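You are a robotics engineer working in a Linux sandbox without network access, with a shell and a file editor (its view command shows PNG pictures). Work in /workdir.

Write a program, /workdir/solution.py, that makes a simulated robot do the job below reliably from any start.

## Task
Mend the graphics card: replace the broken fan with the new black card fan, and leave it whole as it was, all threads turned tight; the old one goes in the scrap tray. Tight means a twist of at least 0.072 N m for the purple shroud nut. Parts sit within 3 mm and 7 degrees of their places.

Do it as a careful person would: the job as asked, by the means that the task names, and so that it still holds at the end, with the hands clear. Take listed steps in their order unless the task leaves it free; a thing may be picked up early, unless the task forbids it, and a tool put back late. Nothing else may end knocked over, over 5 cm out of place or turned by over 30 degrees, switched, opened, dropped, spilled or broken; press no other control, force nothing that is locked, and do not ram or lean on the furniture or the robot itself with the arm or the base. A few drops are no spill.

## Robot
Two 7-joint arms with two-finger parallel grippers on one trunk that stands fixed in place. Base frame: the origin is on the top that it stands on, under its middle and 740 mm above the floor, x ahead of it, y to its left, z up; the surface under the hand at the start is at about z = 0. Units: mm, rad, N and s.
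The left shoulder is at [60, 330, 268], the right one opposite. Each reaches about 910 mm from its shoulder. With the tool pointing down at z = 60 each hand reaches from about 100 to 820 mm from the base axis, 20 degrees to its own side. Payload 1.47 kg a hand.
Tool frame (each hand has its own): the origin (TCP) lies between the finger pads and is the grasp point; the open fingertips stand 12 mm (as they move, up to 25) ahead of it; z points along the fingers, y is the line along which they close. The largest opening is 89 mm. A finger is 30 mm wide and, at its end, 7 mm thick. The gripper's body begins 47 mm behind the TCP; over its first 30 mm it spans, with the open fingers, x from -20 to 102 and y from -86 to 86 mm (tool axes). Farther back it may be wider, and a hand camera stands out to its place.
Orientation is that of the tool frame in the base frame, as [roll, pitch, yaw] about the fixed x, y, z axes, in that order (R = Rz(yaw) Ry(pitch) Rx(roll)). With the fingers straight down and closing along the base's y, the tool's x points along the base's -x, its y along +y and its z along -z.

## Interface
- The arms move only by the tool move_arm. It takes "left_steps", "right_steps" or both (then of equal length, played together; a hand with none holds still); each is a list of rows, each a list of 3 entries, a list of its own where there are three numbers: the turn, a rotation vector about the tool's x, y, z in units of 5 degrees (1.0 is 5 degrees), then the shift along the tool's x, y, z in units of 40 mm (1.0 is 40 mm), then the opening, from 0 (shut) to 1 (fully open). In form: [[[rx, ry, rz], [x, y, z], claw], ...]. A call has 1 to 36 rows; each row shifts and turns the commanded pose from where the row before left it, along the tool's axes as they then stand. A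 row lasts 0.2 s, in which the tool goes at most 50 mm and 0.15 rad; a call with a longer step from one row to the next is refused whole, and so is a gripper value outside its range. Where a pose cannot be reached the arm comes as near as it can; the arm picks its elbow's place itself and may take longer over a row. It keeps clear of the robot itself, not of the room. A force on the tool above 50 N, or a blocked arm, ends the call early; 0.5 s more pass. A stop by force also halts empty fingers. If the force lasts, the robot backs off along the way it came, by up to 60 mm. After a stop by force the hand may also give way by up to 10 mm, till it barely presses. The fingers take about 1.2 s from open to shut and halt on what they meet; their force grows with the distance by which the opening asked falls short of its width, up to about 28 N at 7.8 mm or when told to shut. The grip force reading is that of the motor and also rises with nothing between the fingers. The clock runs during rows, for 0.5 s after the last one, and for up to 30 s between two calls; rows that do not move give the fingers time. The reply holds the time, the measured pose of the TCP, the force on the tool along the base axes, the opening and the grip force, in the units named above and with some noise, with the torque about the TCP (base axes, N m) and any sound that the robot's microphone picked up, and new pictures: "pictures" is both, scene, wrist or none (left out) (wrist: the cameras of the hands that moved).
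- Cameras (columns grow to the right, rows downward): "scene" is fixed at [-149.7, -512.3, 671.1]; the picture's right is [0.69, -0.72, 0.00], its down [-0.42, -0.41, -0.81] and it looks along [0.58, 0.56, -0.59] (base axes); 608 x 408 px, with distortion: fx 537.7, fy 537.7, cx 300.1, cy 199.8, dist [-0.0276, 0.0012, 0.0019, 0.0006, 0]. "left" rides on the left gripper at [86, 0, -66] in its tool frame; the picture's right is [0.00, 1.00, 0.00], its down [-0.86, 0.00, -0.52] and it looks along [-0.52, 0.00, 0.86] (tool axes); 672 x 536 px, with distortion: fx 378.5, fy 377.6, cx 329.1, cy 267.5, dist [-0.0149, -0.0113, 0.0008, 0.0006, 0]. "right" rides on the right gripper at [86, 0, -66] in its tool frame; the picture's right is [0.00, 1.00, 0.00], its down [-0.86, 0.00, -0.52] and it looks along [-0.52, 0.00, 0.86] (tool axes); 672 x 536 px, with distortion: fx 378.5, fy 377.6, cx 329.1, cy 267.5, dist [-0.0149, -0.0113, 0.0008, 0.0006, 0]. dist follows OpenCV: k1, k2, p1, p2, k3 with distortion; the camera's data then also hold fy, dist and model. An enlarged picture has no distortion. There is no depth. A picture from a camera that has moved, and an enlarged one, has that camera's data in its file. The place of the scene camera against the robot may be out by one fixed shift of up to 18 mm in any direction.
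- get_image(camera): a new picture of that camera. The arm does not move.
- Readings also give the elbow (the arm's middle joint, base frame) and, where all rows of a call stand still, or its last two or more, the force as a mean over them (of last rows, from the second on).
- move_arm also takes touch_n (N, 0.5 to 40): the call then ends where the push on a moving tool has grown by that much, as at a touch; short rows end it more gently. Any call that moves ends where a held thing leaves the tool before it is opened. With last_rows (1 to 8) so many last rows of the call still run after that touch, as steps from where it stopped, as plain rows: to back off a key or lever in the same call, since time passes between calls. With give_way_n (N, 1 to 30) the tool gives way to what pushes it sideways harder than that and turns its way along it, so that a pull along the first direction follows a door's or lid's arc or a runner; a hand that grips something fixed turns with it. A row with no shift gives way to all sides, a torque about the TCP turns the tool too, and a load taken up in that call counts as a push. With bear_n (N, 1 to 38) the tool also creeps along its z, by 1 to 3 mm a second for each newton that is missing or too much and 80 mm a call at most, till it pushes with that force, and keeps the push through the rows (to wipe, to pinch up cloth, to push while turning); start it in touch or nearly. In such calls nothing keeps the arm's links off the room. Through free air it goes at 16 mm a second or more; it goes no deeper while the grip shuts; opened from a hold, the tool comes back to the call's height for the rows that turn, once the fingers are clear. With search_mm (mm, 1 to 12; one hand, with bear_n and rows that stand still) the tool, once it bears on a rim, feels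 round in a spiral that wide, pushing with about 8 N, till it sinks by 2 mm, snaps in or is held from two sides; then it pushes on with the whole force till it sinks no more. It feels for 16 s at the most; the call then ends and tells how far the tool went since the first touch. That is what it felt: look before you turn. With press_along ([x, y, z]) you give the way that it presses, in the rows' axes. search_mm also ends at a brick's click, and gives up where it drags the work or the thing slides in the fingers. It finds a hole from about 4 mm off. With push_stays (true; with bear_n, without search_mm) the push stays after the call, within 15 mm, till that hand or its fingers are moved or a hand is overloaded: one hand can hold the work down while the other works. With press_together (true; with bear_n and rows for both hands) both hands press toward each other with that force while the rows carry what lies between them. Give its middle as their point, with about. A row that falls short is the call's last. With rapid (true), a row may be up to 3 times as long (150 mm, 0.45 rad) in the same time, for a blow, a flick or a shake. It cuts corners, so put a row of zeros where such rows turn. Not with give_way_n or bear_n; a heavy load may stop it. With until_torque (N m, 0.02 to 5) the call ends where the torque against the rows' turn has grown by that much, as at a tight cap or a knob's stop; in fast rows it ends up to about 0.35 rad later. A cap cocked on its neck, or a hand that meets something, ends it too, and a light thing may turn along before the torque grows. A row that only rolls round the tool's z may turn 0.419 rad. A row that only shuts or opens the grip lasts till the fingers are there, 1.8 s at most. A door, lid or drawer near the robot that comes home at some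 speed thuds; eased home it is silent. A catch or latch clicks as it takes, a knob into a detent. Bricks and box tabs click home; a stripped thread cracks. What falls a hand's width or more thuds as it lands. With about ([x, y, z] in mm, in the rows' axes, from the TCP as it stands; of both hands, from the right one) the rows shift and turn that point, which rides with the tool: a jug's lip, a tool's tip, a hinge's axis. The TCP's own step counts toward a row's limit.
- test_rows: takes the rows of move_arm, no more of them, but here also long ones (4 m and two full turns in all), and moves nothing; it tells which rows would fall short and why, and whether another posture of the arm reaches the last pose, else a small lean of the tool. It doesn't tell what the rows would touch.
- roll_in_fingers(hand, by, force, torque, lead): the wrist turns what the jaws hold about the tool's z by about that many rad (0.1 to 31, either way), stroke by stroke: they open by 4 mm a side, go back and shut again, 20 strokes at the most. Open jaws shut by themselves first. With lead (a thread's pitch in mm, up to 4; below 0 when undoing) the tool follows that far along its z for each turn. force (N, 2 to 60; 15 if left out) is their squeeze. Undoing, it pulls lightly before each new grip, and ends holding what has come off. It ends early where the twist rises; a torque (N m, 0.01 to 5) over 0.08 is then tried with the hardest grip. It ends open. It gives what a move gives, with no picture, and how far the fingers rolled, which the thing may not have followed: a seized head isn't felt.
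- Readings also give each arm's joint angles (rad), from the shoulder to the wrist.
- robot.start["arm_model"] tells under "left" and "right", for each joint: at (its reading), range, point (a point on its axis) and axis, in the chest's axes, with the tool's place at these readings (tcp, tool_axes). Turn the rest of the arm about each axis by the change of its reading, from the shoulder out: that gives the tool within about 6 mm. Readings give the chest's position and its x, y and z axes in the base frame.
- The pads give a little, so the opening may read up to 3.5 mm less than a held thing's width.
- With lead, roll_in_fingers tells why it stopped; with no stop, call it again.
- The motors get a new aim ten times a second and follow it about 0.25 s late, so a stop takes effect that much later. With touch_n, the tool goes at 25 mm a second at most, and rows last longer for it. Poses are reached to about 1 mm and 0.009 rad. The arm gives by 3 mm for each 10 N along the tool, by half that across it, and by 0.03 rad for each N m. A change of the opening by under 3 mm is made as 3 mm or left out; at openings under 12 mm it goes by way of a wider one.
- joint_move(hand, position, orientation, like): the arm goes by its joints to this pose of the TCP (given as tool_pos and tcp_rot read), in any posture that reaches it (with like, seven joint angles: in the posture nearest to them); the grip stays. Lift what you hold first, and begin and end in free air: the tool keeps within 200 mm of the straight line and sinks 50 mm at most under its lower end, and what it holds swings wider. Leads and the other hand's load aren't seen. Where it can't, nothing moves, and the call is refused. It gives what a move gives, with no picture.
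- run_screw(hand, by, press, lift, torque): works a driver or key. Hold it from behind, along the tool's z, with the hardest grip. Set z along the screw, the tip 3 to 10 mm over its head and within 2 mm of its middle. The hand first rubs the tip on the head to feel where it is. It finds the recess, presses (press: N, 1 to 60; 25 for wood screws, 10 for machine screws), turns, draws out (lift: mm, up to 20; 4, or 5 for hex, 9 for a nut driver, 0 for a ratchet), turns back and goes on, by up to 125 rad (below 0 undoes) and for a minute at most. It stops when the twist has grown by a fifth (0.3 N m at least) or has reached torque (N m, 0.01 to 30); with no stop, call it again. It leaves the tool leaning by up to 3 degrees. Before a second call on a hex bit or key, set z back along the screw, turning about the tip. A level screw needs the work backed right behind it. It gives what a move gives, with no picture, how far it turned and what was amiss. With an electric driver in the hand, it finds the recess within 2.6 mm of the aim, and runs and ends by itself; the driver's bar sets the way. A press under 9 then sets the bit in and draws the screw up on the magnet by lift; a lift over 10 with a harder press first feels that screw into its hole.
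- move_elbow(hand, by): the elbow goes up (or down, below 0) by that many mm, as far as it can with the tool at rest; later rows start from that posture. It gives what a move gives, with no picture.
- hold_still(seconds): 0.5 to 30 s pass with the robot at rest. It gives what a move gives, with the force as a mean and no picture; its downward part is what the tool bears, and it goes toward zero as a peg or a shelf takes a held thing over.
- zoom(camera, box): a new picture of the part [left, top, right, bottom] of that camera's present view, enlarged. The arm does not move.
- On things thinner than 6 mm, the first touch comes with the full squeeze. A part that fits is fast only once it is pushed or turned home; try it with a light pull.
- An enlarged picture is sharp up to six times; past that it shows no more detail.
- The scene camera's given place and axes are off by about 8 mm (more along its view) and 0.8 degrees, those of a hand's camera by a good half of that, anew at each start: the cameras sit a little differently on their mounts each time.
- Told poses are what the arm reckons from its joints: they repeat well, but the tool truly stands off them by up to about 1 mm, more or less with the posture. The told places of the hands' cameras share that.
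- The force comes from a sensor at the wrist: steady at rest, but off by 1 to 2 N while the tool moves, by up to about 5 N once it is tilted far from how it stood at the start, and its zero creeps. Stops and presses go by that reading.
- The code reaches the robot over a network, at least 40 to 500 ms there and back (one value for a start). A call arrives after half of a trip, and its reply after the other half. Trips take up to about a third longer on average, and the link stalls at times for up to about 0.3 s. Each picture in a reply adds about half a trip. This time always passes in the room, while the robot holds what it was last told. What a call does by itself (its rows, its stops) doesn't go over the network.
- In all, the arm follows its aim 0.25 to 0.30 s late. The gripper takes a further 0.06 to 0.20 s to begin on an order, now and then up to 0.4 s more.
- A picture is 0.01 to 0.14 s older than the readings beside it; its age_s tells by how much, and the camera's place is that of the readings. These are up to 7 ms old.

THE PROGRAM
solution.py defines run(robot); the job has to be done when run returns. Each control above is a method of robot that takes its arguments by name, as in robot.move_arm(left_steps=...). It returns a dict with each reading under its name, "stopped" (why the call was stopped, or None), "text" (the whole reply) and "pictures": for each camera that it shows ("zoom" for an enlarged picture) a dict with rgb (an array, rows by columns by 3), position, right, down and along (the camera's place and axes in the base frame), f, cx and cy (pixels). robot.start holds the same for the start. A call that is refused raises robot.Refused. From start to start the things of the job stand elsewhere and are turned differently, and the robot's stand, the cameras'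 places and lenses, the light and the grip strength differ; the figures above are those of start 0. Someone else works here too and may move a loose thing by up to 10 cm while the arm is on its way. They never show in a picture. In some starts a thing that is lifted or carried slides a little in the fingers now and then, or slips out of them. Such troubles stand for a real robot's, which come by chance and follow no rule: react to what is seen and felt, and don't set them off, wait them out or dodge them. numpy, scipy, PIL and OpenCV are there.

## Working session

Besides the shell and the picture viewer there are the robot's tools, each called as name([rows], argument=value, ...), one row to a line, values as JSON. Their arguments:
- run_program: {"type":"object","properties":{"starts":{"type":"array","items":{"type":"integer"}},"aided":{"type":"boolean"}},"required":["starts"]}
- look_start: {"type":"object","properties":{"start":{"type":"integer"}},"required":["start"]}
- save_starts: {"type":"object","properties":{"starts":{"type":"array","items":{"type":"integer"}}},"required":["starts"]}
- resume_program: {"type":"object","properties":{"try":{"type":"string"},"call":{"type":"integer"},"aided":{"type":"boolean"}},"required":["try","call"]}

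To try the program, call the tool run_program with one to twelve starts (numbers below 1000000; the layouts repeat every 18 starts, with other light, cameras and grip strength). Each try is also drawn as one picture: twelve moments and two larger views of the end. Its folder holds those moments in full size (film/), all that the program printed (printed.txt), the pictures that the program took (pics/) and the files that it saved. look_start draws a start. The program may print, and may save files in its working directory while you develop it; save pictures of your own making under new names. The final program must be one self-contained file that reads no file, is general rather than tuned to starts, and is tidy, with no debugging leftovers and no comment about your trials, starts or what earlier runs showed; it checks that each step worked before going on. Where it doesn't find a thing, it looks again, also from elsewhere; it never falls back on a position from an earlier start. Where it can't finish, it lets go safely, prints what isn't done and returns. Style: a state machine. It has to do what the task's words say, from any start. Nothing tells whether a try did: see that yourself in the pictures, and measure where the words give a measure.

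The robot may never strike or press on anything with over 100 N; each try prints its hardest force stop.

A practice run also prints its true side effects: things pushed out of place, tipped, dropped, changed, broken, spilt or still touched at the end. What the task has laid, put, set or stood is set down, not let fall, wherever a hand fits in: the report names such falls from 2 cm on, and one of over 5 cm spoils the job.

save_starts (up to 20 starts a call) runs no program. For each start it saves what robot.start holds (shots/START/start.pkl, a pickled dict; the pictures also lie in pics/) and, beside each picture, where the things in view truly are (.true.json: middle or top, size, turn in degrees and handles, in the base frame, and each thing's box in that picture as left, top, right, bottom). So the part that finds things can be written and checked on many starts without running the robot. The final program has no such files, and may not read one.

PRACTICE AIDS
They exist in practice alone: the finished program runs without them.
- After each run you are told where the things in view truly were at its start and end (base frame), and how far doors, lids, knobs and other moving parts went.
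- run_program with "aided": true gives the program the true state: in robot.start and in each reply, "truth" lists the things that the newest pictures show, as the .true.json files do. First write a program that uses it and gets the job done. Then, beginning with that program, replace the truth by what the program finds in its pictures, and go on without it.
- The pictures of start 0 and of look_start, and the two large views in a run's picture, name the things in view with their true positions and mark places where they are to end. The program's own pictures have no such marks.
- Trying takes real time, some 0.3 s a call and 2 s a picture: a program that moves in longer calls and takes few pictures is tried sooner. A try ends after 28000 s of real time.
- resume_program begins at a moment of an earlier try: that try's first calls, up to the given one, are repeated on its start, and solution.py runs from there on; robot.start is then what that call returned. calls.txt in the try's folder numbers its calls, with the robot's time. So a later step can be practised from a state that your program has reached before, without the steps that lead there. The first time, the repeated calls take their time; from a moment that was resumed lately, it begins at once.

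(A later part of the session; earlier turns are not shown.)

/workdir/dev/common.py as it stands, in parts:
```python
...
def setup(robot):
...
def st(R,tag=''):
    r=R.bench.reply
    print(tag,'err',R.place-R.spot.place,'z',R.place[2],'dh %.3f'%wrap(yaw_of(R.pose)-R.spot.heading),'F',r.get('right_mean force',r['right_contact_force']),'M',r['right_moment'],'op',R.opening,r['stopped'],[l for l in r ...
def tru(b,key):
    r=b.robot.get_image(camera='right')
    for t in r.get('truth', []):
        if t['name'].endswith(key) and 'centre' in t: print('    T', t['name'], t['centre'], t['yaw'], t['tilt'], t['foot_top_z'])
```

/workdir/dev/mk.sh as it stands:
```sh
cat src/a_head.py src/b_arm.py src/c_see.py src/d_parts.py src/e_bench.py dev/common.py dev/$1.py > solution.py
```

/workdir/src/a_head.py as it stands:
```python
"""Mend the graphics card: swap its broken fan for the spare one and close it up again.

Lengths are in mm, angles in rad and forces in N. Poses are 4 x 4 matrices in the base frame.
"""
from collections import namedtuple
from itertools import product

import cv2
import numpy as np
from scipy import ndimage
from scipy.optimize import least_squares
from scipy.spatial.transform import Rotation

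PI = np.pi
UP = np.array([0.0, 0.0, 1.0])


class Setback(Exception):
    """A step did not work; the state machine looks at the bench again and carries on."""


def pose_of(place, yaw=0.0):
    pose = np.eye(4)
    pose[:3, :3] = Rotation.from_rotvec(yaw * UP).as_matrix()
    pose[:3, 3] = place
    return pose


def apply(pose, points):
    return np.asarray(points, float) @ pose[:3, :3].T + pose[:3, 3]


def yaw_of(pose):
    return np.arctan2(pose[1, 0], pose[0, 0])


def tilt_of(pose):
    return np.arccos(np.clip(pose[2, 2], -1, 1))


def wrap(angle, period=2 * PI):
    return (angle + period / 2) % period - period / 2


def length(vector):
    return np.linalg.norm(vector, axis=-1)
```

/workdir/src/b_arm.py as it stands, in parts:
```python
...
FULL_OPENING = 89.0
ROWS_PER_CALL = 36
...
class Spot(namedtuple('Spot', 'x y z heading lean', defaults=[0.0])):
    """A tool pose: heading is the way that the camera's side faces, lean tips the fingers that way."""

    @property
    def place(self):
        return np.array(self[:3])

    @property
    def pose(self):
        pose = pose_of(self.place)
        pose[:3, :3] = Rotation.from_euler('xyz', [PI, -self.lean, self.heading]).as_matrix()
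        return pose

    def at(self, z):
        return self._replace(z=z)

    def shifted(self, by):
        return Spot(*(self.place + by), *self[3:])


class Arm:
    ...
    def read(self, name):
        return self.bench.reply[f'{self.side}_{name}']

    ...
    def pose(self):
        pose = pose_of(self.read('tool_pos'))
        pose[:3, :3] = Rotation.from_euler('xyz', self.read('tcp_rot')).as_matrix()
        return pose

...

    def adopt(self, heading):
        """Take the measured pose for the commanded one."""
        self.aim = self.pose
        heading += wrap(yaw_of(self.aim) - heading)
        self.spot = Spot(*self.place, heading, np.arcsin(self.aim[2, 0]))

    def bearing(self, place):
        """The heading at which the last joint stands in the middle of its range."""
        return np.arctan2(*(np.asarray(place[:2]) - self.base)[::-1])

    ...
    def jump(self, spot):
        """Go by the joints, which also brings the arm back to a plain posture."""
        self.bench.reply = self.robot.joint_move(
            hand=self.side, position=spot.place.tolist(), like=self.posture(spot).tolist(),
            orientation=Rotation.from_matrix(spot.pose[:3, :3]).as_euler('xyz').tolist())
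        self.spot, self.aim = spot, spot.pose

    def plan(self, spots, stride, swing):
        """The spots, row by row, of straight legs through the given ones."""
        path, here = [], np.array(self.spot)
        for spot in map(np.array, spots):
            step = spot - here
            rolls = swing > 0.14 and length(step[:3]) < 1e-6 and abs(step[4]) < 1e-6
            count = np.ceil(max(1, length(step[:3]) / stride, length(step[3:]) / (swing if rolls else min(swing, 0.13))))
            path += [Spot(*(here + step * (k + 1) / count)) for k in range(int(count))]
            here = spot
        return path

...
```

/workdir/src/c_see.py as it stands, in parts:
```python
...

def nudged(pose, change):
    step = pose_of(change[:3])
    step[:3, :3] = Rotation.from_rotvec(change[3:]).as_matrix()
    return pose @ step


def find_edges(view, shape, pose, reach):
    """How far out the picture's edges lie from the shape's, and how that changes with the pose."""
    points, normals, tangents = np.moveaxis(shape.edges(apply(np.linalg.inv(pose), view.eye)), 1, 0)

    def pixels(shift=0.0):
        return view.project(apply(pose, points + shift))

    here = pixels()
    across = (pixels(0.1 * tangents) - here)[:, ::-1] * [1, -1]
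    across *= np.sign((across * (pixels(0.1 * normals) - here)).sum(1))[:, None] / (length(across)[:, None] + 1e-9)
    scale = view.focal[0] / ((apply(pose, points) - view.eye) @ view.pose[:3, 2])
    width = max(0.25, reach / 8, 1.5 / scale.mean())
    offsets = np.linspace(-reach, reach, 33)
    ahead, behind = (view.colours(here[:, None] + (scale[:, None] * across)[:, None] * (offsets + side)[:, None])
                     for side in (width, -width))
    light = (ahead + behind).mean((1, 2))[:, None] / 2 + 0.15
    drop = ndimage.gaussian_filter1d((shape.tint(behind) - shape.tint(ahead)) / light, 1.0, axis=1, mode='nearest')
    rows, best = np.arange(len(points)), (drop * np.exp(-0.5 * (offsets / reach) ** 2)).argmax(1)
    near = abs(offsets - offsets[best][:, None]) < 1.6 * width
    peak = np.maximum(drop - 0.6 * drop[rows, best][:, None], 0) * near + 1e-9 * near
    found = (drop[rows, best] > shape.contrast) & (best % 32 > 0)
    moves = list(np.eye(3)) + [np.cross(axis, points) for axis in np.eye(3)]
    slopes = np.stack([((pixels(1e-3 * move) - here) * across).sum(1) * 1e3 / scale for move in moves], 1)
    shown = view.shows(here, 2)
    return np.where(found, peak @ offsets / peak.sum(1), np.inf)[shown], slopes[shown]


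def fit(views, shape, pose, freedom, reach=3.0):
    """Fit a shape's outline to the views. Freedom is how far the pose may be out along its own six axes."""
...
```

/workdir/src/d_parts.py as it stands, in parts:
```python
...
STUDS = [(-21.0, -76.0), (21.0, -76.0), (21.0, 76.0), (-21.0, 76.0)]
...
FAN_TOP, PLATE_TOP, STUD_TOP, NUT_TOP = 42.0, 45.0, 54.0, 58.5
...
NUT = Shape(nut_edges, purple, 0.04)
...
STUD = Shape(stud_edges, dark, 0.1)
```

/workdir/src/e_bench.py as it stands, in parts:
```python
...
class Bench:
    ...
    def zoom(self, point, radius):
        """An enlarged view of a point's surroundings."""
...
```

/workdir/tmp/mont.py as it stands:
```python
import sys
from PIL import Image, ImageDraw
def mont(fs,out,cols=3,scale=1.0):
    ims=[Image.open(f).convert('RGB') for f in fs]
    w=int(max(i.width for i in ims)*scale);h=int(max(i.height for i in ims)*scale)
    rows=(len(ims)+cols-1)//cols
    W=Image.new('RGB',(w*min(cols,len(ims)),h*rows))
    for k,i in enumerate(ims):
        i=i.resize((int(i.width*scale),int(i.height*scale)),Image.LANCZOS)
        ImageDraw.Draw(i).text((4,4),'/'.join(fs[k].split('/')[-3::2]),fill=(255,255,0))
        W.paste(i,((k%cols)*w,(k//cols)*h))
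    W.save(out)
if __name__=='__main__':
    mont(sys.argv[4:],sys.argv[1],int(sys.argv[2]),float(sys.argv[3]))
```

```bash
cd /workdir; python3 - <<'EOF'
s=open('src/b_arm.py').read()
a=s.index('    def plan(self')
s=s[:a]+'''    def plan(self, steps, stride, swing):
        """Spot and finger gap for each row. A step is a spot to go straight to, or a gap to set."""
        here, gap = self.spot, self.gap
        path = [] if np.allclose(self.aim, here.pose) else [(here, gap)]
        for step in steps:
            if not isinstance(step, Spot):
                gap = float(step)
                path.append((here, gap))
                continue
            leg = np.subtract(step, here)
            only_rolls = np.allclose(leg[[0, 1, 2, 4]], 0) and abs(here.lean) < 1e-9
            count = int(np.ceil(max(1, length(leg[:3]) / stride, length(leg[3:]) / (swing if only_rolls else min(swing, 0.13)))))
            path += [(Spot(*(here + leg * (k + 1) / count)), gap) for k in range(count)]
            here = step
        return path

    def rows(self, path):
        rows, before = [], self.aim
        for spot, gap in path:
            step = np.linalg.inv(before) @ spot.pose
            turn = Rotation.from_matrix(step[:3, :3]).as_rotvec() / np.radians(5)
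            rows.append([turn.round(7).tolist(), (step[:3, 3] / 40).round(7).tolist(), gap / FULL_OPENING])
            before = spot.pose
        return {f'{self.side}_steps': rows}

    def reaches(self, *steps):
        path = self.plan(steps, 400.0, 0.13)
        thinned = path[::-int(np.ceil(len(path) / ROWS_PER_CALL))][::-1]
        return 'every row is in reach' in self.robot.test_rows(**self.rows(thinned))['text']

    def move(self, *steps, stride=40.0, swing=0.13, rest=0, **options):
        """Take the steps; tells why the arm stopped early, or None."""
        path = self.plan(steps, stride, swing)
        path += path[-1:] * rest
        for k in range(0, len(path), ROWS_PER_CALL):
            part = path[k:k + ROWS_PER_CALL]
            self.bench.reply = self.robot.move_arm(**self.rows(part), **options)
            stopped, (goal, self.gap) = self.bench.reply['stopped'], part[-1]
            if stopped or 'bear_n' in options:
                guarded = stopped and options and 'bear_n' not in options and 'measured' not in stopped
                self.halt(goal, on_line=guarded)
                return stopped
            self.spot, self.aim = goal, goal.pose
        if not options:
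            self.trim()
        return None

    def halt(self, goal, on_line):
        """Take up the commanded pose after a call that ended short of its goal."""
        start, trust = np.array(self.spot), self.trust
        self.adopt((self.spot.heading + goal.heading) / 2)
        if on_line:
            leg = goal - start
            self.spot = Spot(*(start + leg * ((self.spot - start) @ leg) / (leg @ leg)))
            self.aim, self.trust = self.spot.pose, min(trust, 4)

    def trim(self):
        """Let the readings in free air correct the record of the commanded pose, little by little."""
        error = np.linalg.inv(self.aim) @ self.pose
        change = np.r_[error[:3, 3], Rotation.from_matrix(error[:3, :3]).as_rotvec()]
        if length(change[:3]) < 3 and length(change[3:]) < 0.02 and self.opening < self.gap + 4:
            self.trust = min(self.trust + 1, 8)
            self.aim = nudged(self.aim, change / self.trust)


'''
s=s.replace("""        self.spot = Spot(*self.place, heading, np.arcsin(self.aim[2, 0]))
""","""        self.spot, self.trust = Spot(*self.place, heading, np.arcsin(self.aim[2, 0])), 1
""")
s=s.replace("self.spot, self.aim = spot, spot.pose\n","self.spot, self.aim, self.trust = spot, spot.pose, 8\n")
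s=s.replace("""    def adopt(""","""    @property
    def force(self):
        return np.array(self.bench.reply.get(f'{self.side}_mean force', self.read('contact_force')), float)

    def adopt(""")
open('src/b_arm.py','w').write(s)
s=open('src/c_see.py').read()
a=s.index('def nudged'); b=s.index('def find_edges'); f=s[a:b]; s=s[:a]+s[b:]
open('src/c_see.py','w').write(s)
s=open('src/a_head.py').read(); s=s.replace('def apply(',f+'def apply('); open('src/a_head.py','w').write(s)
EOF
cat > dev/e_cycle.py <<'EOF'
def run(robot):
    b,R,C,T=setup(robot)
    def at_nut(i,h):
        P=C+[*STUDS[i],NUT_TOP]; s=Spot(P[0],P[1],105,R.bearing(P)+h)
        R.move(R.spot.at(max(110,R.spot.z)),26,s,rest=2); f=fit([b.zoom(P,15)],NUT,pose_of(P),[3,3,0,0,0,0]); print('nut',f.pose[:3,3]-P,f.support)
        R.move(Spot(*f.pose[:2,3],72,s.heading),rest=1); return f.pose
    def height(N):
        f=fit([b.zoom(N[:3,3],15)],NUT,N,[.2,.2,5,0,0,0],4); return round(f.pose[2,3],2),round(f.support,2)
    N=at_nut(0,-2.3); lo=R.spot; hi=lo._replace(heading=lo.heading+4.59)
    for k in range(9):
        R.move(0,hi,hi,24,lo,swing=.418,rest=1); print('undo',k,height(N),R.place-lo.place,b.reply['clock'])
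    mid=lo._replace(heading=lo.heading+2.3)
    R.move(0,rest=1); R.move(lo._replace(heading=lo.heading+1),rest=2); st(R,'held'); R.move(R.spot.at(76),rest=3); st(R,'pull')
    R.move(R.spot.at(100),rest=2); up=R.spot
    v=b.zoom(C+[*STUDS[0],58],22); f=fit([v],STUD,pose_of(C+[*STUDS[0],54]),[2,2,0,0,0,0],2); print('stud',f.pose[:3,3]-C-[*STUDS[0],0],f.support)
    g=fit([v],NUT,pose_of(up.place-[0,0,9.5]),[2,2,2,0,0,0],2); print('in hand',apply(np.linalg.inv(R.pose),g.pose[:3,3]),g.support)
    S=Spot(*f.pose[:2,3],0,up.heading); X=up.pose[:3,0]; Y=up.pose[:3,1]
    for name,o in (('0',0*X),('y.6',.6*Y),('y-1.2',-1.2*Y),('y1.2',1.2*Y),('y-1.8',-1.8*Y),('y1.8',1.8*Y),('x1.2',1.2*X),('x-1.2',-1.2*X),('x1.8',1.8*X),('x-1.8',-1.8*X),('0',0*X)):
        R.move(R.spot.at(82),S.shifted(o).at(81),rest=1); R.move(R.spot.at(66),stride=2,touch_n=3,rest=2); st(R,name)
    R.move(24); hi=S.at(72)._replace(heading=hi.heading); lo=hi._replace(heading=lo.heading); R.move(R.spot.at(72),hi,swing=.418)
    N[:2,3]=S[:2]; print(height(N))
    for k in range(11):
        R.move(0,hi.at(71.4)); s=R.move(lo.at(71.4),swing=.3,until_torque=.06,rest=1); st(R,f'down {k} {R.spot.heading-hi.heading:.2f}')
        if s: break
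        R.move(24,hi.at(71.4),hi,swing=.418); print(height(N))
    for k in range(6):
        Ms=[]
        for j in range(4): b.reply=robot.hold_still(seconds=.5); Ms.append(R.read('moment')[2])
        print('twist',Ms,R.opening)
        if np.mean(Ms)>.13: break
        R.move(R.spot._replace(heading=R.spot.heading-.06))
    R.move(24); print(height(N)); tru(b,'nut')
    for tq in (.25,.35,.5,.8):
        b.reply=robot.roll_in_fingers(hand='right',by=3,force=60,torque=tq,lead=.7); R.adopt(R.spot.heading)
        print(tq,[l for l in b.reply['text'].split('\n') if not l.startswith(('left','right','chest'))])
    R.move(26,R.spot.at(110))
EOF
sh dev/mk.sh e_cycle
```

```text
(no output)
```

run_program(starts=[20], aided=true)

```text
start 20: the program ran to its end; ended at 255 s after 114 calls; force stops 0; side effects: none; picture: runs/017_start20/film.png
truly, at the start (base frame, mm): black card fan middle [230.0, 36.0, 36.0], turned -90.0 degrees; black card fan middle [367.0, -25.0, 6.0], turned 139.0 degrees; white fan shroud middle [230.0, 0.0, 45.0], turned -90.0 degrees; purple shroud nut middle [209.0, 76.0, 52.0], turned -90.0 degrees; purple shroud nut middle [251.0, 76.0, 52.0], turned -90.0 degrees; purple shroud nut middle [209.0, -76.0, 52.0], turned -90.0 degrees; purple shroud nut middle [251.0, -76.0, 52.0], turned -90.0 degrees; broken fan middle [230.0, -36.0, 36.0], turned -90.0 degrees; scrap tray top [215.0, 230.0, 4.0], turned -90.0 degrees; graphics card leaflet middle [517.0, -47.0, 133.0], turned -90.0 degrees; twin fan card middle [230.0, 0.0, 34.0], turned -90.0 degrees; blue controller card middle [290.0, 463.0, 36.0], turned -90.0 degrees; scrap tray middle [215.0, 230.0, 12.0], turned -90.0 degrees; white air filter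 middle [315.0, 560.0, 35.0], turned -90.0 degrees; yellow backup module middle [180.0, 445.0, 20.0], turned -90.0 degrees; white air filter middle [265.0, 560.0, 35.0], turned -90.0 degrees
truly, at the end (base frame, mm): black card fan middle [230.0, 36.0, 36.0], turned -90.0 degrees; black card fan middle [367.0, -25.0, 6.0], turned 139.0 degrees; white fan shroud middle [230.0, 0.0, 45.0], turned -90.0 degrees; purple shroud nut middle [209.0, 76.0, 52.0], turned -90.0 degrees; purple shroud nut middle [251.0, 76.0, 52.0], turned -90.0 degrees; purple shroud nut middle [209.0, -76.0, 55.0], turned -168.0 degrees; purple shroud nut middle [251.0, -76.0, 52.0], turned -90.0 degrees; broken fan middle [230.0, -36.0, 36.0], turned -90.0 degrees; scrap tray top [215.0, 230.0, 4.0], turned -90.0 degrees; twin fan card middle [230.0, 0.0, 34.0], turned -90.0 degrees; graphics card leaflet middle [517.0, -47.0, 133.0], turned -90.0 degrees; scrap tray middle [215.0, 230.0, 12.0], turned -90.0 degrees; blue controller card middle [290.0, 463.0, 36.0], turned -90.0 degrees; white air filter middle [265.0, 560.0, 35.0], turned -90.0 degrees; white air filter middle [315.0, 560.0, 35.0], turned -90.0 degrees; black cage fan middle [190.0, 515.0, 22.0], turned -90.0 degrees
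p 15.7 stopped in row 7 (right hand): the force on the tool changed by as much as was asked; the commanded pose now lies on the row's line, as far along as the tool got [] 128.5
x1.2 err [-0.12  0.31  0.  ] z 79.4 dh -0.002 F [-0.2, -0.1, 0.3] M [-0.04, 0.0, 0.0] op 15.7 stopped in row 3 (right hand): the force on the tool changed by as much as was asked; the commanded pose now lies on the row's line, as far along as the tool got [] 131.2
x-1.2 err [0.3  0.39 0.  ] z 79.9 dh -0.002 F [0.0, 0.1, 0.1] M [-0.03, 0.01, -0.01] op 15.7 stopped in row 3 (right hand): the force on the tool changed by as much as was asked; the commanded pose now lies on the row's line, as far along as the tool got [] 133.7
x1.8 err [-0.5   0.36  0.  ] z 79.3 dh -0.002 F [-0.1, 0.1, -0.2] M [-0.03, -0.02, 0.01] op 15.7 stopped in row 3 (right hand): the force on the tool changed by as much as was asked; the commanded pose now lies on the row's line, as far along as the tool got [] 136.3
x-1.8 err [0.18 0.74 0.  ] z 80.1 dh -0.002 F [0.0, -0.1, 0.4] M [-0.01, -0.01, 0.0] op 15.7 stopped in row 3 (right hand): the force on the tool changed by as much as was asked; the commanded pose now lies on the row's line, as far along as the tool got [] 138.8
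0 err [0.14 0.1  0.  ] z 79.1 dh -0.002 F [0.1, 0.1, 0.0] M [-0.01, 0.01, 0.0] op 15.4 stopped in row 3 (right hand): the force on the tool changed by as much as was asked; the commanded pose now lies on the row's line, as far along as the tool got [] 141.5
(np.float64(64.81), np.float64(0.48))
down 0 -0.04 err [0. 0. 0.] z 74.1 dh 0.000 F [0.2, 0.9, 0.8] M [0.11, 0.06, 0.0] op 16.0 stopped in row 2 (right hand): the torque grew by the amount asked; the commanded pose is now the measured one [] 148.7
twist [0.0, 0.0, 0.0, 0.0] 16.0
twist [-0.01, -0.01, -0.01, -0.01] 16.0
twist [0.01, 0.01, 0.01, 0.01] 16.0
twist [0.02, 0.01, 0.01, 0.01] 16.0
twist [0.01, 0.01, 0.0, 0.0] 16.0
twist [0.01, 0.01, 0.01, 0.01] 16.0
(np.float64(64.41), np.float64(0.7))
    T purple shroud nut [208.0, 76.0, 55.0] -90.0 3 [48.0, 62.0]
    T purple shroud nut [250.0, 76.0, 53.0] -90.0 3 [46.0, 59.0]
    T purple shroud nut [208.0, -76.0, 59.0] 165.0 3 [52.0, 66.0]
    T purple shroud nut [249.0, -76.0, 53.0] -90.0 3 [46.0, 59.0]
0.25 ['clock: 192.5', 'fingers rolled: 3.002', 'strokes: 2']
0.35 ['clock: 210.8', 'fingers rolled: 3.002', 'strokes: 3']
0.5 ['clock: 228.2', 'fingers rolled: 3.002', 'strokes: 2']
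0.8 ['clock: 253.2', 'fingers rolled: 3.002', 'strokes: 3']
```

```bash
cd /workdir; sed 's/stopped in row.*got/TOUCH/; s/np.float64//g' runs/017_start20/printed.txt | head -24 | cut -c1-130; ls runs/017_start20/pics | grep png | tr '\n' ' '
```

```text
mount [ 1.6 -1.8  3.2] scatter 0.07 9
nut [ 0.03 -0.1  -0.  ] 0.984375
undo 0 ((59.25), (0.81)) [ 0.27 -0.   -0.1 ] 45.3
undo 1 ((59.56), (0.77)) [ 0.07 -0.2   0.5 ] 52.5
undo 2 ((60.44), (0.77)) [ 0.17  0.6  -0.1 ] 59.6
undo 3 ((60.94), (0.8)) [ 0.17  0.6  -0.3 ] 67.2
undo 4 ((60.89), (0.8)) [0.07 0.5  0.4 ] 74.5
undo 5 ((61.33), (0.88)) [-0.13 -0.3   0.7 ] 81.4
undo 6 ((62.02), (0.75)) [ 0.07 -0.4  -0.1 ] 88.6
undo 7 ((62.39), (0.89)) [ 0.17 -0.2   0.3 ] 95.8
undo 8 ((62.6), (0.88)) [ 0.07 -0.1  -0.1 ] 103.0
held err [ 0.17  0.1  -0.1 ] z 71.9 dh -0.000 F [0.03, 0.06, -0.1] M [-0.02, -0.01, 0.0] op 15.7 None [] 107.7
pull err [ 0.07  0.2  -0.1 ] z 75.9 dh -0.002 F [0.02, 0.06, -0.15] M [-0.01, 0.0, 0.0] op 15.7 None [] 109.2
stud [ 0.06  0.1  54.  ] 0.8333333333333334
in hand [ 0.78 -1.27 10.32] 0.6363636363636364
0 err [-0.06  0.    0.  ] z 71.9 dh -0.002 F [0.2, 0.1, 0.4] M [0.01, 0.01, 0.0] op 15.7 TOUCH [] 114.2
y.6 err [0.09 0.28 0.  ] z 80.0 dh -0.002 F [0.2, 0.2, -0.2] M [-0.04, 0.03, 0.0] op 15.7 TOUCH [] 116.7
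y-1.2 err [0.23 0.04 0.  ] z 80.5 dh -0.002 F [0.0, -0.1, 0.4] M [-0.01, 0.01, -0.01] op 15.7 TOUCH [] 119.2
y1.2 err [0.05 0.76 0.  ] z 72.9 dh -0.002 F [0.9, 2.7, -4.2] M [-0.02, 0.0, -0.02] op 15.7 TOUCH [] 122.2
y-1.8 err [-0.32  0.46  0.  ] z 76.7 dh -0.002 F [0.0, -0.1, 0.6] M [-0.03, 0.03, 0.0] op 15.7 TOUCH [] 125.2
y1.8 err [0.1  1.14 0.  ] z 72.2 dh -0.002 F [0.3, 1.4, -2.5] M [0.01, -0.02, -0.01] op 15.7 TOUCH [] 128.5
x1.2 err [-0.12  0.31  0.  ] z 79.4 dh -0.002 F [-0.2, -0.1, 0.3] M [-0.04, 0.0, 0.0] op 15.7 TOUCH [] 131.2
x-1.2 err [0.3  0.39 0.  ] z 79.9 dh -0.002 F [0.0, 0.1, 0.1] M [-0.03, 0.01, -0.01] op 15.7 TOUCH [] 133.7
x1.8 err [-0.5   0.36  0.  ] z 79.3 dh -0.002 F [-0.1, 0.1, -0.2] M [-0.03, -0.02, 0.01] op 15.7 TOUCH [] 136.3
000_left.png 000_right.png 000_scene.png 006_right.png 008_zoom.png 011_zoom.png 013_zoom.png 016_zoom.png 018_zoom.png 021_zoom.png 023_zoom.png 026_zoom.png 028_zoom.png 031_zoom.png 035_zoom.png 038_zoom.png 041_zoom.png 044_zoom.png 047_zoom.png 050_zoom.png 053_zoom.png 056_zoom.png 059_zoom.png 065_zoom.png 095_zoom.png 133_zoom.png 134_right.png 
```

```bash
cd /workdir; P=runs/017_start20/pics; python3 tmp/mont.py tmp/a.png 3 0.8 $P/059_zoom.png $P/065_zoom.png $P/095_zoom.png $P/133_zoom.png $P/134_right.png; sed -n 44,75p runs/017_start20/calls.txt | tr '\n' ';'; ls runs/017_start20/film
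```

```text
44 103.2 s zoom;45 105.0 s move_arm;46 107.7 s move_arm;47 109.2 s move_arm;48 110.5 s move_arm;49 110.6 s zoom;50 112.1 s move_arm;51 114.2 s move_arm;52 115.5 s move_arm;53 116.7 s move_arm;54 118.0 s move_arm;55 119.2 s move_arm;56 120.4 s move_arm;57 122.2 s move_arm;58 123.5 s move_arm;59 125.2 s move_arm;60 126.6 s move_arm;61 128.5 s move_arm;62 130.0 s move_arm;63 131.2 s move_arm;64 132.5 s move_arm;65 133.7 s move_arm;66 135.0 s move_arm;67 136.3 s move_arm;68 137.6 s move_arm;69 138.8 s move_arm;70 140.1 s move_arm;71 141.5 s move_arm;72 142.8 s move_arm;73 145.8 s move_arm;74 145.9 s zoom;75 147.7 s move_arm;00_0s.png
01_19s.png
02_31s.png
03_52s.png
04_75s.png
05_96s.png
06_109s.png
07_130s.png
08_154s.png
09_181s.png
10_211s.png
11_255s.png
```

View /workdir/tmp/a.png

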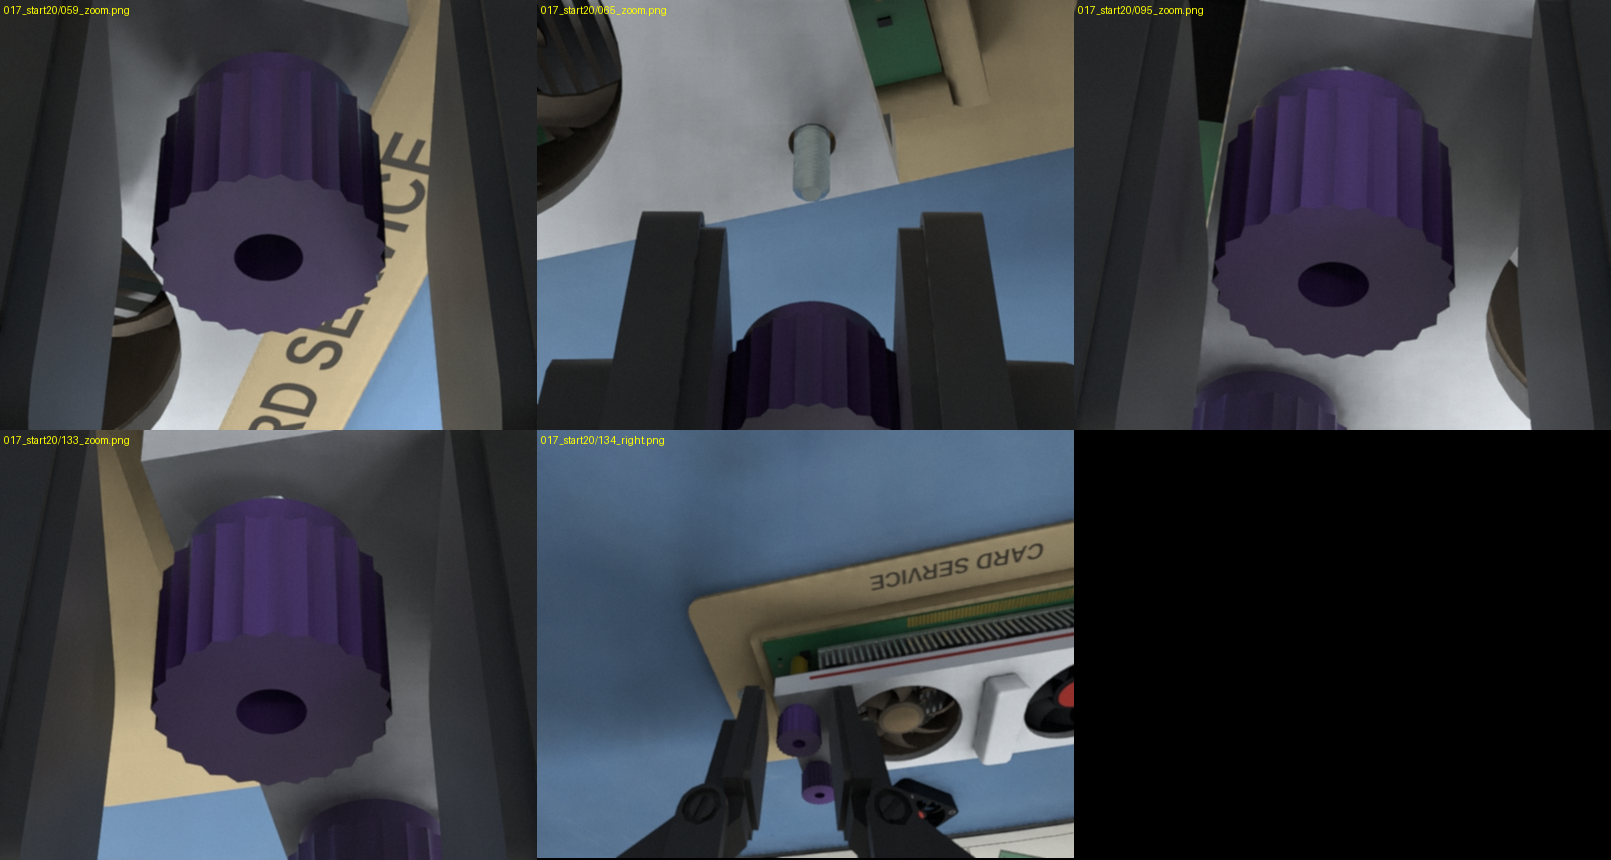

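```bash
cd /workdir && ls -la . src dev tmp | head -120 && cat src/a_head.py src/b_arm.py
```

```text
.:
total 64
drwxr-xr-x  9 agent agent  4096 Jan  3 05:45 .
drwxr-xr-x 22 root  root   4096 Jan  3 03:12 ..
drwxr-xr-x  2 agent agent  4096 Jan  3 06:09 dev
drwxr-xr-x  2 agent agent  4096 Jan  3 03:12 pics
drwxr-xr-x 40 agent agent  4096 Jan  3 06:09 runs
drwxr-xr-x 20 agent agent  4096 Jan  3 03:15 shots
-rw-r--r--  1 agent agent 25409 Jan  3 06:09 solution.py
drwxr-xr-x  2 agent agent  4096 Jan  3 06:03 src
drwxr-xr-x  3 agent agent  4096 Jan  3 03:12 start0
drwxr-xr-x  2 agent agent  4096 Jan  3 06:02 tmp

dev:
total 44
drwxr-xr-x 2 agent agent 4096 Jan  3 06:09 .
drwxr-xr-x 9 agent agent 4096 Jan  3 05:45 ..
-rw-r--r-- 1 agent agent 3180 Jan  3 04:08 base.py
-rw-r--r-- 1 agent agent 1114 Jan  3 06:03 common.py
-rw-r--r-- 1 agent agent 1573 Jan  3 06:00 e_back.py
-rw-r--r-- 1 agent agent 1682 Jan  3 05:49 e_cal.py
-rw-r--r-- 1 agent agent 2549 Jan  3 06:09 e_cycle.py
-rw-r--r-- 1 agent agent 1599 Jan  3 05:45 e_reach.py
-rw-r--r-- 1 agent agent  811 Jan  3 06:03 e_torque.py
-rw-r--r-- 1 agent agent 1308 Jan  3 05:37 kin.py
-rw-r--r-- 1 agent agent  112 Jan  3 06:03 mk.sh

src:
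total 36
drwxr-xr-x 2 agent agent 4096 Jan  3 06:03 .
drwxr-xr-x 9 agent agent 4096 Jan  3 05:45 ..
-rw-r--r-- 1 agent agent 1242 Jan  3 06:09 a_head.py
-rw-r--r-- 1 agent agent 7906 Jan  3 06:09 b_arm.py
-rw-r--r-- 1 agent agent 7947 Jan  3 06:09 c_see.py
-rw-r--r-- 1 agent agent 1447 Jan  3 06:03 d_parts.py
-rw-r--r-- 1 agent agent 3204 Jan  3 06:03 e_bench.py

tmp:
total 16640
drwxr-xr-x 2 agent agent    4096 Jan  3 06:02 .
drwxr-xr-x 9 agent agent    4096 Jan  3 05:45 ..
-rw-r--r-- 1 agent agent 1291967 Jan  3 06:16 a.png
-rw-r--r-- 1 agent agent    1992 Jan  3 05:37 cal1.py
-rw-r--r-- 1 agent agent    1021 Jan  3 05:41 cal2.py
-rw-r--r-- 1 agent agent    1036 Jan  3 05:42 cal3.py
-rw-r--r-- 1 agent agent     720 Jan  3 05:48 col.py
-rw-r--r-- 1 agent agent 3146434 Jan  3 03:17 leaf.png
-rw-r--r-- 1 agent agent    1081 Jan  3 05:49 lib.py
-rw-r--r-- 1 agent agent 3019474 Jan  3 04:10 m.png
-rw-r--r-- 1 agent agent 2969254 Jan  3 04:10 m2.png
-rw-r--r-- 1 agent agent     650 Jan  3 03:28 mont.py
-rw-r--r-- 1 agent agent     938 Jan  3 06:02 mounts.pkl
-rw-r--r-- 1 agent agent 2138305 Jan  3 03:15 sc0.png
-rw-r--r-- 1 agent agent 2214761 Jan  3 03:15 sc1.png
-rw-r--r-- 1 agent agent 2172964 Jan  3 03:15 sc2.png
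-rw-r--r-- 1 agent agent     743 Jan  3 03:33 st.py
-rw-r--r-- 1 agent agent     981 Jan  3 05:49 t1.py
-rw-r--r-- 1 agent agent    1810 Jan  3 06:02 t2.py
-rw-r--r-- 1 agent agent     356 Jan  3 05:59 t3.py
-rw-r--r-- 1 agent agent    1075 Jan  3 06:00 t4.py
-rw-r--r-- 1 agent agent     395 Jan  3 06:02 t5.py
-rw-r--r-- 1 agent agent     429 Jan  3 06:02 t6.py
-rw-r--r-- 1 agent agent    1042 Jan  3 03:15 tr.py
"""Mend the graphics card: swap its broken fan for the spare one and close it up again.

Lengths are in mm, angles in rad and forces in N. Poses are 4 x 4 matrices in the base frame.
"""
from collections import namedtuple
from itertools import product

import cv2
import numpy as np
from scipy import ndimage
from scipy.optimize import least_squares
from scipy.spatial.transform import Rotation

PI = np.pi
UP = np.array([0.0, 0.0, 1.0])


class Setback(Exception):
    """A step did not work; the state machine looks at the bench again and carries on."""


def pose_of(place, yaw=0.0):
    pose = np.eye(4)
    pose[:3, :3] = Rotation.from_rotvec(yaw * UP).as_matrix()
    pose[:3, 3] = place
    return pose


def nudged(pose, change):
    step = pose_of(change[:3])
    step[:3, :3] = Rotation.from_rotvec(change[3:]).as_matrix()
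    return pose @ step


def apply(pose, points):
    return np.asarray(points, float) @ pose[:3, :3].T + pose[:3, 3]


def yaw_of(pose):
    return np.arctan2(pose[1, 0], pose[0, 0])


def tilt_of(pose):
    return np.arccos(np.clip(pose[2, 2], -1, 1))


def wrap(angle, period=2 * PI):
    return (angle + period / 2) % period - period / 2


def length(vector):
    return np.linalg.norm(vector, axis=-1)


# ---------------------------------------------------------------- the arms

FULL_OPENING = 89.0
ROWS_PER_CALL = 36
WRIST_RANGE = 2.85


class Spot(namedtuple('Spot', 'x y z heading lean', defaults=[0.0])):
    """A tool pose: heading is the way that the camera's side faces, lean tips the fingers that way."""

    @property
    def place(self):
        return np.array(self[:3])

    @property
    def pose(self):
        pose = pose_of(self.place)
        pose[:3, :3] = Rotation.from_euler('xyz', [PI, -self.lean, self.heading]).as_matrix()
        return pose

    def at(self, z):
        return self._replace(z=z)

    def shifted(self, by):
        return Spot(*(self.place + by), *self[3:])


class Arm:
    """One arm. It keeps track of the commanded pose, since rows are steps from there."""

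    def __init__(self, bench, side):
        self.bench, self.robot, self.side = bench, bench.robot, side
        start = self.robot.start
        model = start['arm_model'][side]
        chest = pose_of(start['chest position'])
        chest[:3, :3] = np.array(start['chest axes']).T
        self.zero = np.array(model['at'])
        self.limits = np.array(model['range'])
        self.pivots = apply(chest, model['point'])
        self.axes = np.array(model['axis']) @ chest[:3, :3].T
        self.axes /= length(self.axes)[:, None]
        self.tool = pose_of(model['tcp'])
        self.tool[:3, :3] = np.array(model['tool_axes']).T
        self.tool = chest @ self.tool
        self.base = self.pivots[0, :2]
        self.gap = min(FULL_OPENING, self.opening)
        self.adopt(PI)

    def read(self, name):
        return self.bench.reply[f'{self.side}_{name}']

    @property
    def pose(self):
        pose = pose_of(self.read('tool_pos'))
        pose[:3, :3] = Rotation.from_euler('xyz', self.read('tcp_rot')).as_matrix()
        return pose

    @property
    def place(self):
        return np.array(self.read('tool_pos'), float)

    @property
    def opening(self):
        return self.read('opening')

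    @property
    def force(self):
        return np.array(self.bench.reply.get(f'{self.side}_mean force', self.read('contact_force')), float)

    def adopt(self, heading):
        """Take the measured pose for the commanded one."""
        self.aim = self.pose
        heading += wrap(yaw_of(self.aim) - heading)
        self.spot, self.trust = Spot(*self.place, heading, np.arcsin(self.aim[2, 0])), 1

    def bearing(self, place):
        """The heading at which the last joint stands in the middle of its range."""
        return np.arctan2(*(np.asarray(place[:2]) - self.base)[::-1])

    def facing(self, place, heading, lean=0.0):
        middle = self.bearing(place)
        return Spot(*place, middle + wrap(heading - middle), lean)

    def forward(self, joints):
        carried, pivots, axes = np.eye(4), [], []
        turns = Rotation.from_rotvec(self.axes * (joints - self.zero)[:, None]).as_matrix()
        for pivot, axis, turn in zip(self.pivots, self.axes, turns):
            pivots.append(apply(carried, pivot))
            axes.append(carried[:3, :3] @ axis)
            step = pose_of(pivot - turn @ pivot)
            step[:3, :3] = turn
            carried = carried @ step
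        return carried @ self.tool, np.array(pivots), np.array(axes)

    def posture(self, spot):
        """Joint angles for a spot, with the elbow up and the arm as nearly in one plane as may be."""
        middle, way = self.bearing(spot), np.sign(self.axes[0, 2])
        like = np.array([way * middle, -0.3, 0.0, 2.2, 0.0, 1.25, way * (middle - spot.heading)])
        stiff = np.array([0.05, 0.05, 1.0, 0.05, 1.0, 0.05, 0.01])
        joints, goal = like.copy(), spot.pose
        for pull in [0.01] * 40 + [0.0] * 20:
            pose, pivots, axes = self.forward(joints)
            error = np.r_[(goal - pose)[:3, 3] / 300, Rotation.from_matrix(goal[:3, :3] @ pose[:3, :3].T).as_rotvec()]
            slope = np.vstack([np.cross(axes, pose[:3, 3] - pivots).T / 300, axes.T])
            step = np.linalg.solve(slope.T @ slope + np.diag(pull * stiff + 1e-3),
                                   slope.T @ error + pull * stiff * (like - joints))
            joints = np.clip(joints + step / max(1, abs(step).max() / 0.4), *self.limits.T)
        return joints

    def jump(self, spot):
        """Go by the joints, which also brings the arm back to a plain posture."""
        self.bench.reply = self.robot.joint_move(
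            hand=self.side, position=spot.place.tolist(), like=self.posture(spot).tolist(),
            orientation=Rotation.from_matrix(spot.pose[:3, :3]).as_euler('xyz').tolist())
        self.spot, self.aim, self.trust = spot, spot.pose, 8

    def plan(self, steps, stride, swing):
        """Spot and finger gap for each row. A step is a spot to go straight to, or a gap to set."""
        here, gap = self.spot, self.gap
        path = [] if np.allclose(self.aim, here.pose) else [(here, gap)]
        for step in steps:
            if not isinstance(step, Spot):
                gap = float(step)
                path.append((here, gap))
                continue
            leg = np.subtract(step, here)
            only_rolls = np.allclose(leg[[0, 1, 2, 4]], 0) and abs(here.lean) < 1e-9
            count = int(np.ceil(max(1, length(leg[:3]) / stride, length(leg[3:]) / (swing if only_rolls else min(swing, 0.13)))))
            path += [(Spot(*(here + leg * (k + 1) / count)), gap) for k in range(count)]
            here = step
        return path

    def rows(self, path):
        rows, before = [], self.aim
        for spot, gap in path:
            step = np.linalg.inv(before) @ spot.pose
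            turn = Rotation.from_matrix(step[:3, :3]).as_rotvec() / np.radians(5)
            rows.append([turn.round(7).tolist(), (step[:3, 3] / 40).round(7).tolist(), gap / FULL_OPENING])
            before = spot.pose
        return {f'{self.side}_steps': rows}

    def reaches(self, *steps):
        path = self.plan(steps, 400.0, 0.13)
        thinned = path[::-int(np.ceil(len(path) / ROWS_PER_CALL))][::-1]
        return 'every row is in reach' in self.robot.test_rows(**self.rows(thinned))['text']

    def move(self, *steps, stride=40.0, swing=0.13, rest=0, **options):
        """Take the steps; tells why the arm stopped early, or None."""
        path = self.plan(steps, stride, swing)
        path += path[-1:] * rest
        for k in range(0, len(path), ROWS_PER_CALL):
            part = path[k:k + ROWS_PER_CALL]
            self.bench.reply = self.robot.move_arm(**self.rows(part), **options)
            stopped, (goal, self.gap) = self.bench.reply['stopped'], part[-1]
            if stopped or 'bear_n' in options:
                guarded = stopped and options and 'bear_n' not in options and 'measured' not in stopped
                self.halt(goal, on_line=guarded)
                return stopped
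            self.spot, self.aim = goal, goal.pose
        if not options:
            self.trim()
        return None

    def halt(self, goal, on_line):
        """Take up the commanded pose after a call that ended short of its goal."""
        start, trust = np.array(self.spot), self.trust
        self.adopt((self.spot.heading + goal.heading) / 2)
        if on_line:
            leg = goal - start
            self.spot = Spot(*(start + leg * ((self.spot - start) @ leg) / (leg @ leg)))
            self.aim, self.trust = self.spot.pose, min(trust, 4)

    def trim(self):
        """Let the readings in free air correct the record of the commanded pose, little by little."""
        error = np.linalg.inv(self.aim) @ self.pose
        change = np.r_[error[:3, 3], Rotation.from_matrix(error[:3, :3]).as_rotvec()]
        if length(change[:3]) < 3 and length(change[3:]) < 0.02 and self.opening < self.gap + 4:
            self.trust = min(self.trust + 1, 8)
            self.aim = nudged(self.aim, change / self.trust)
```

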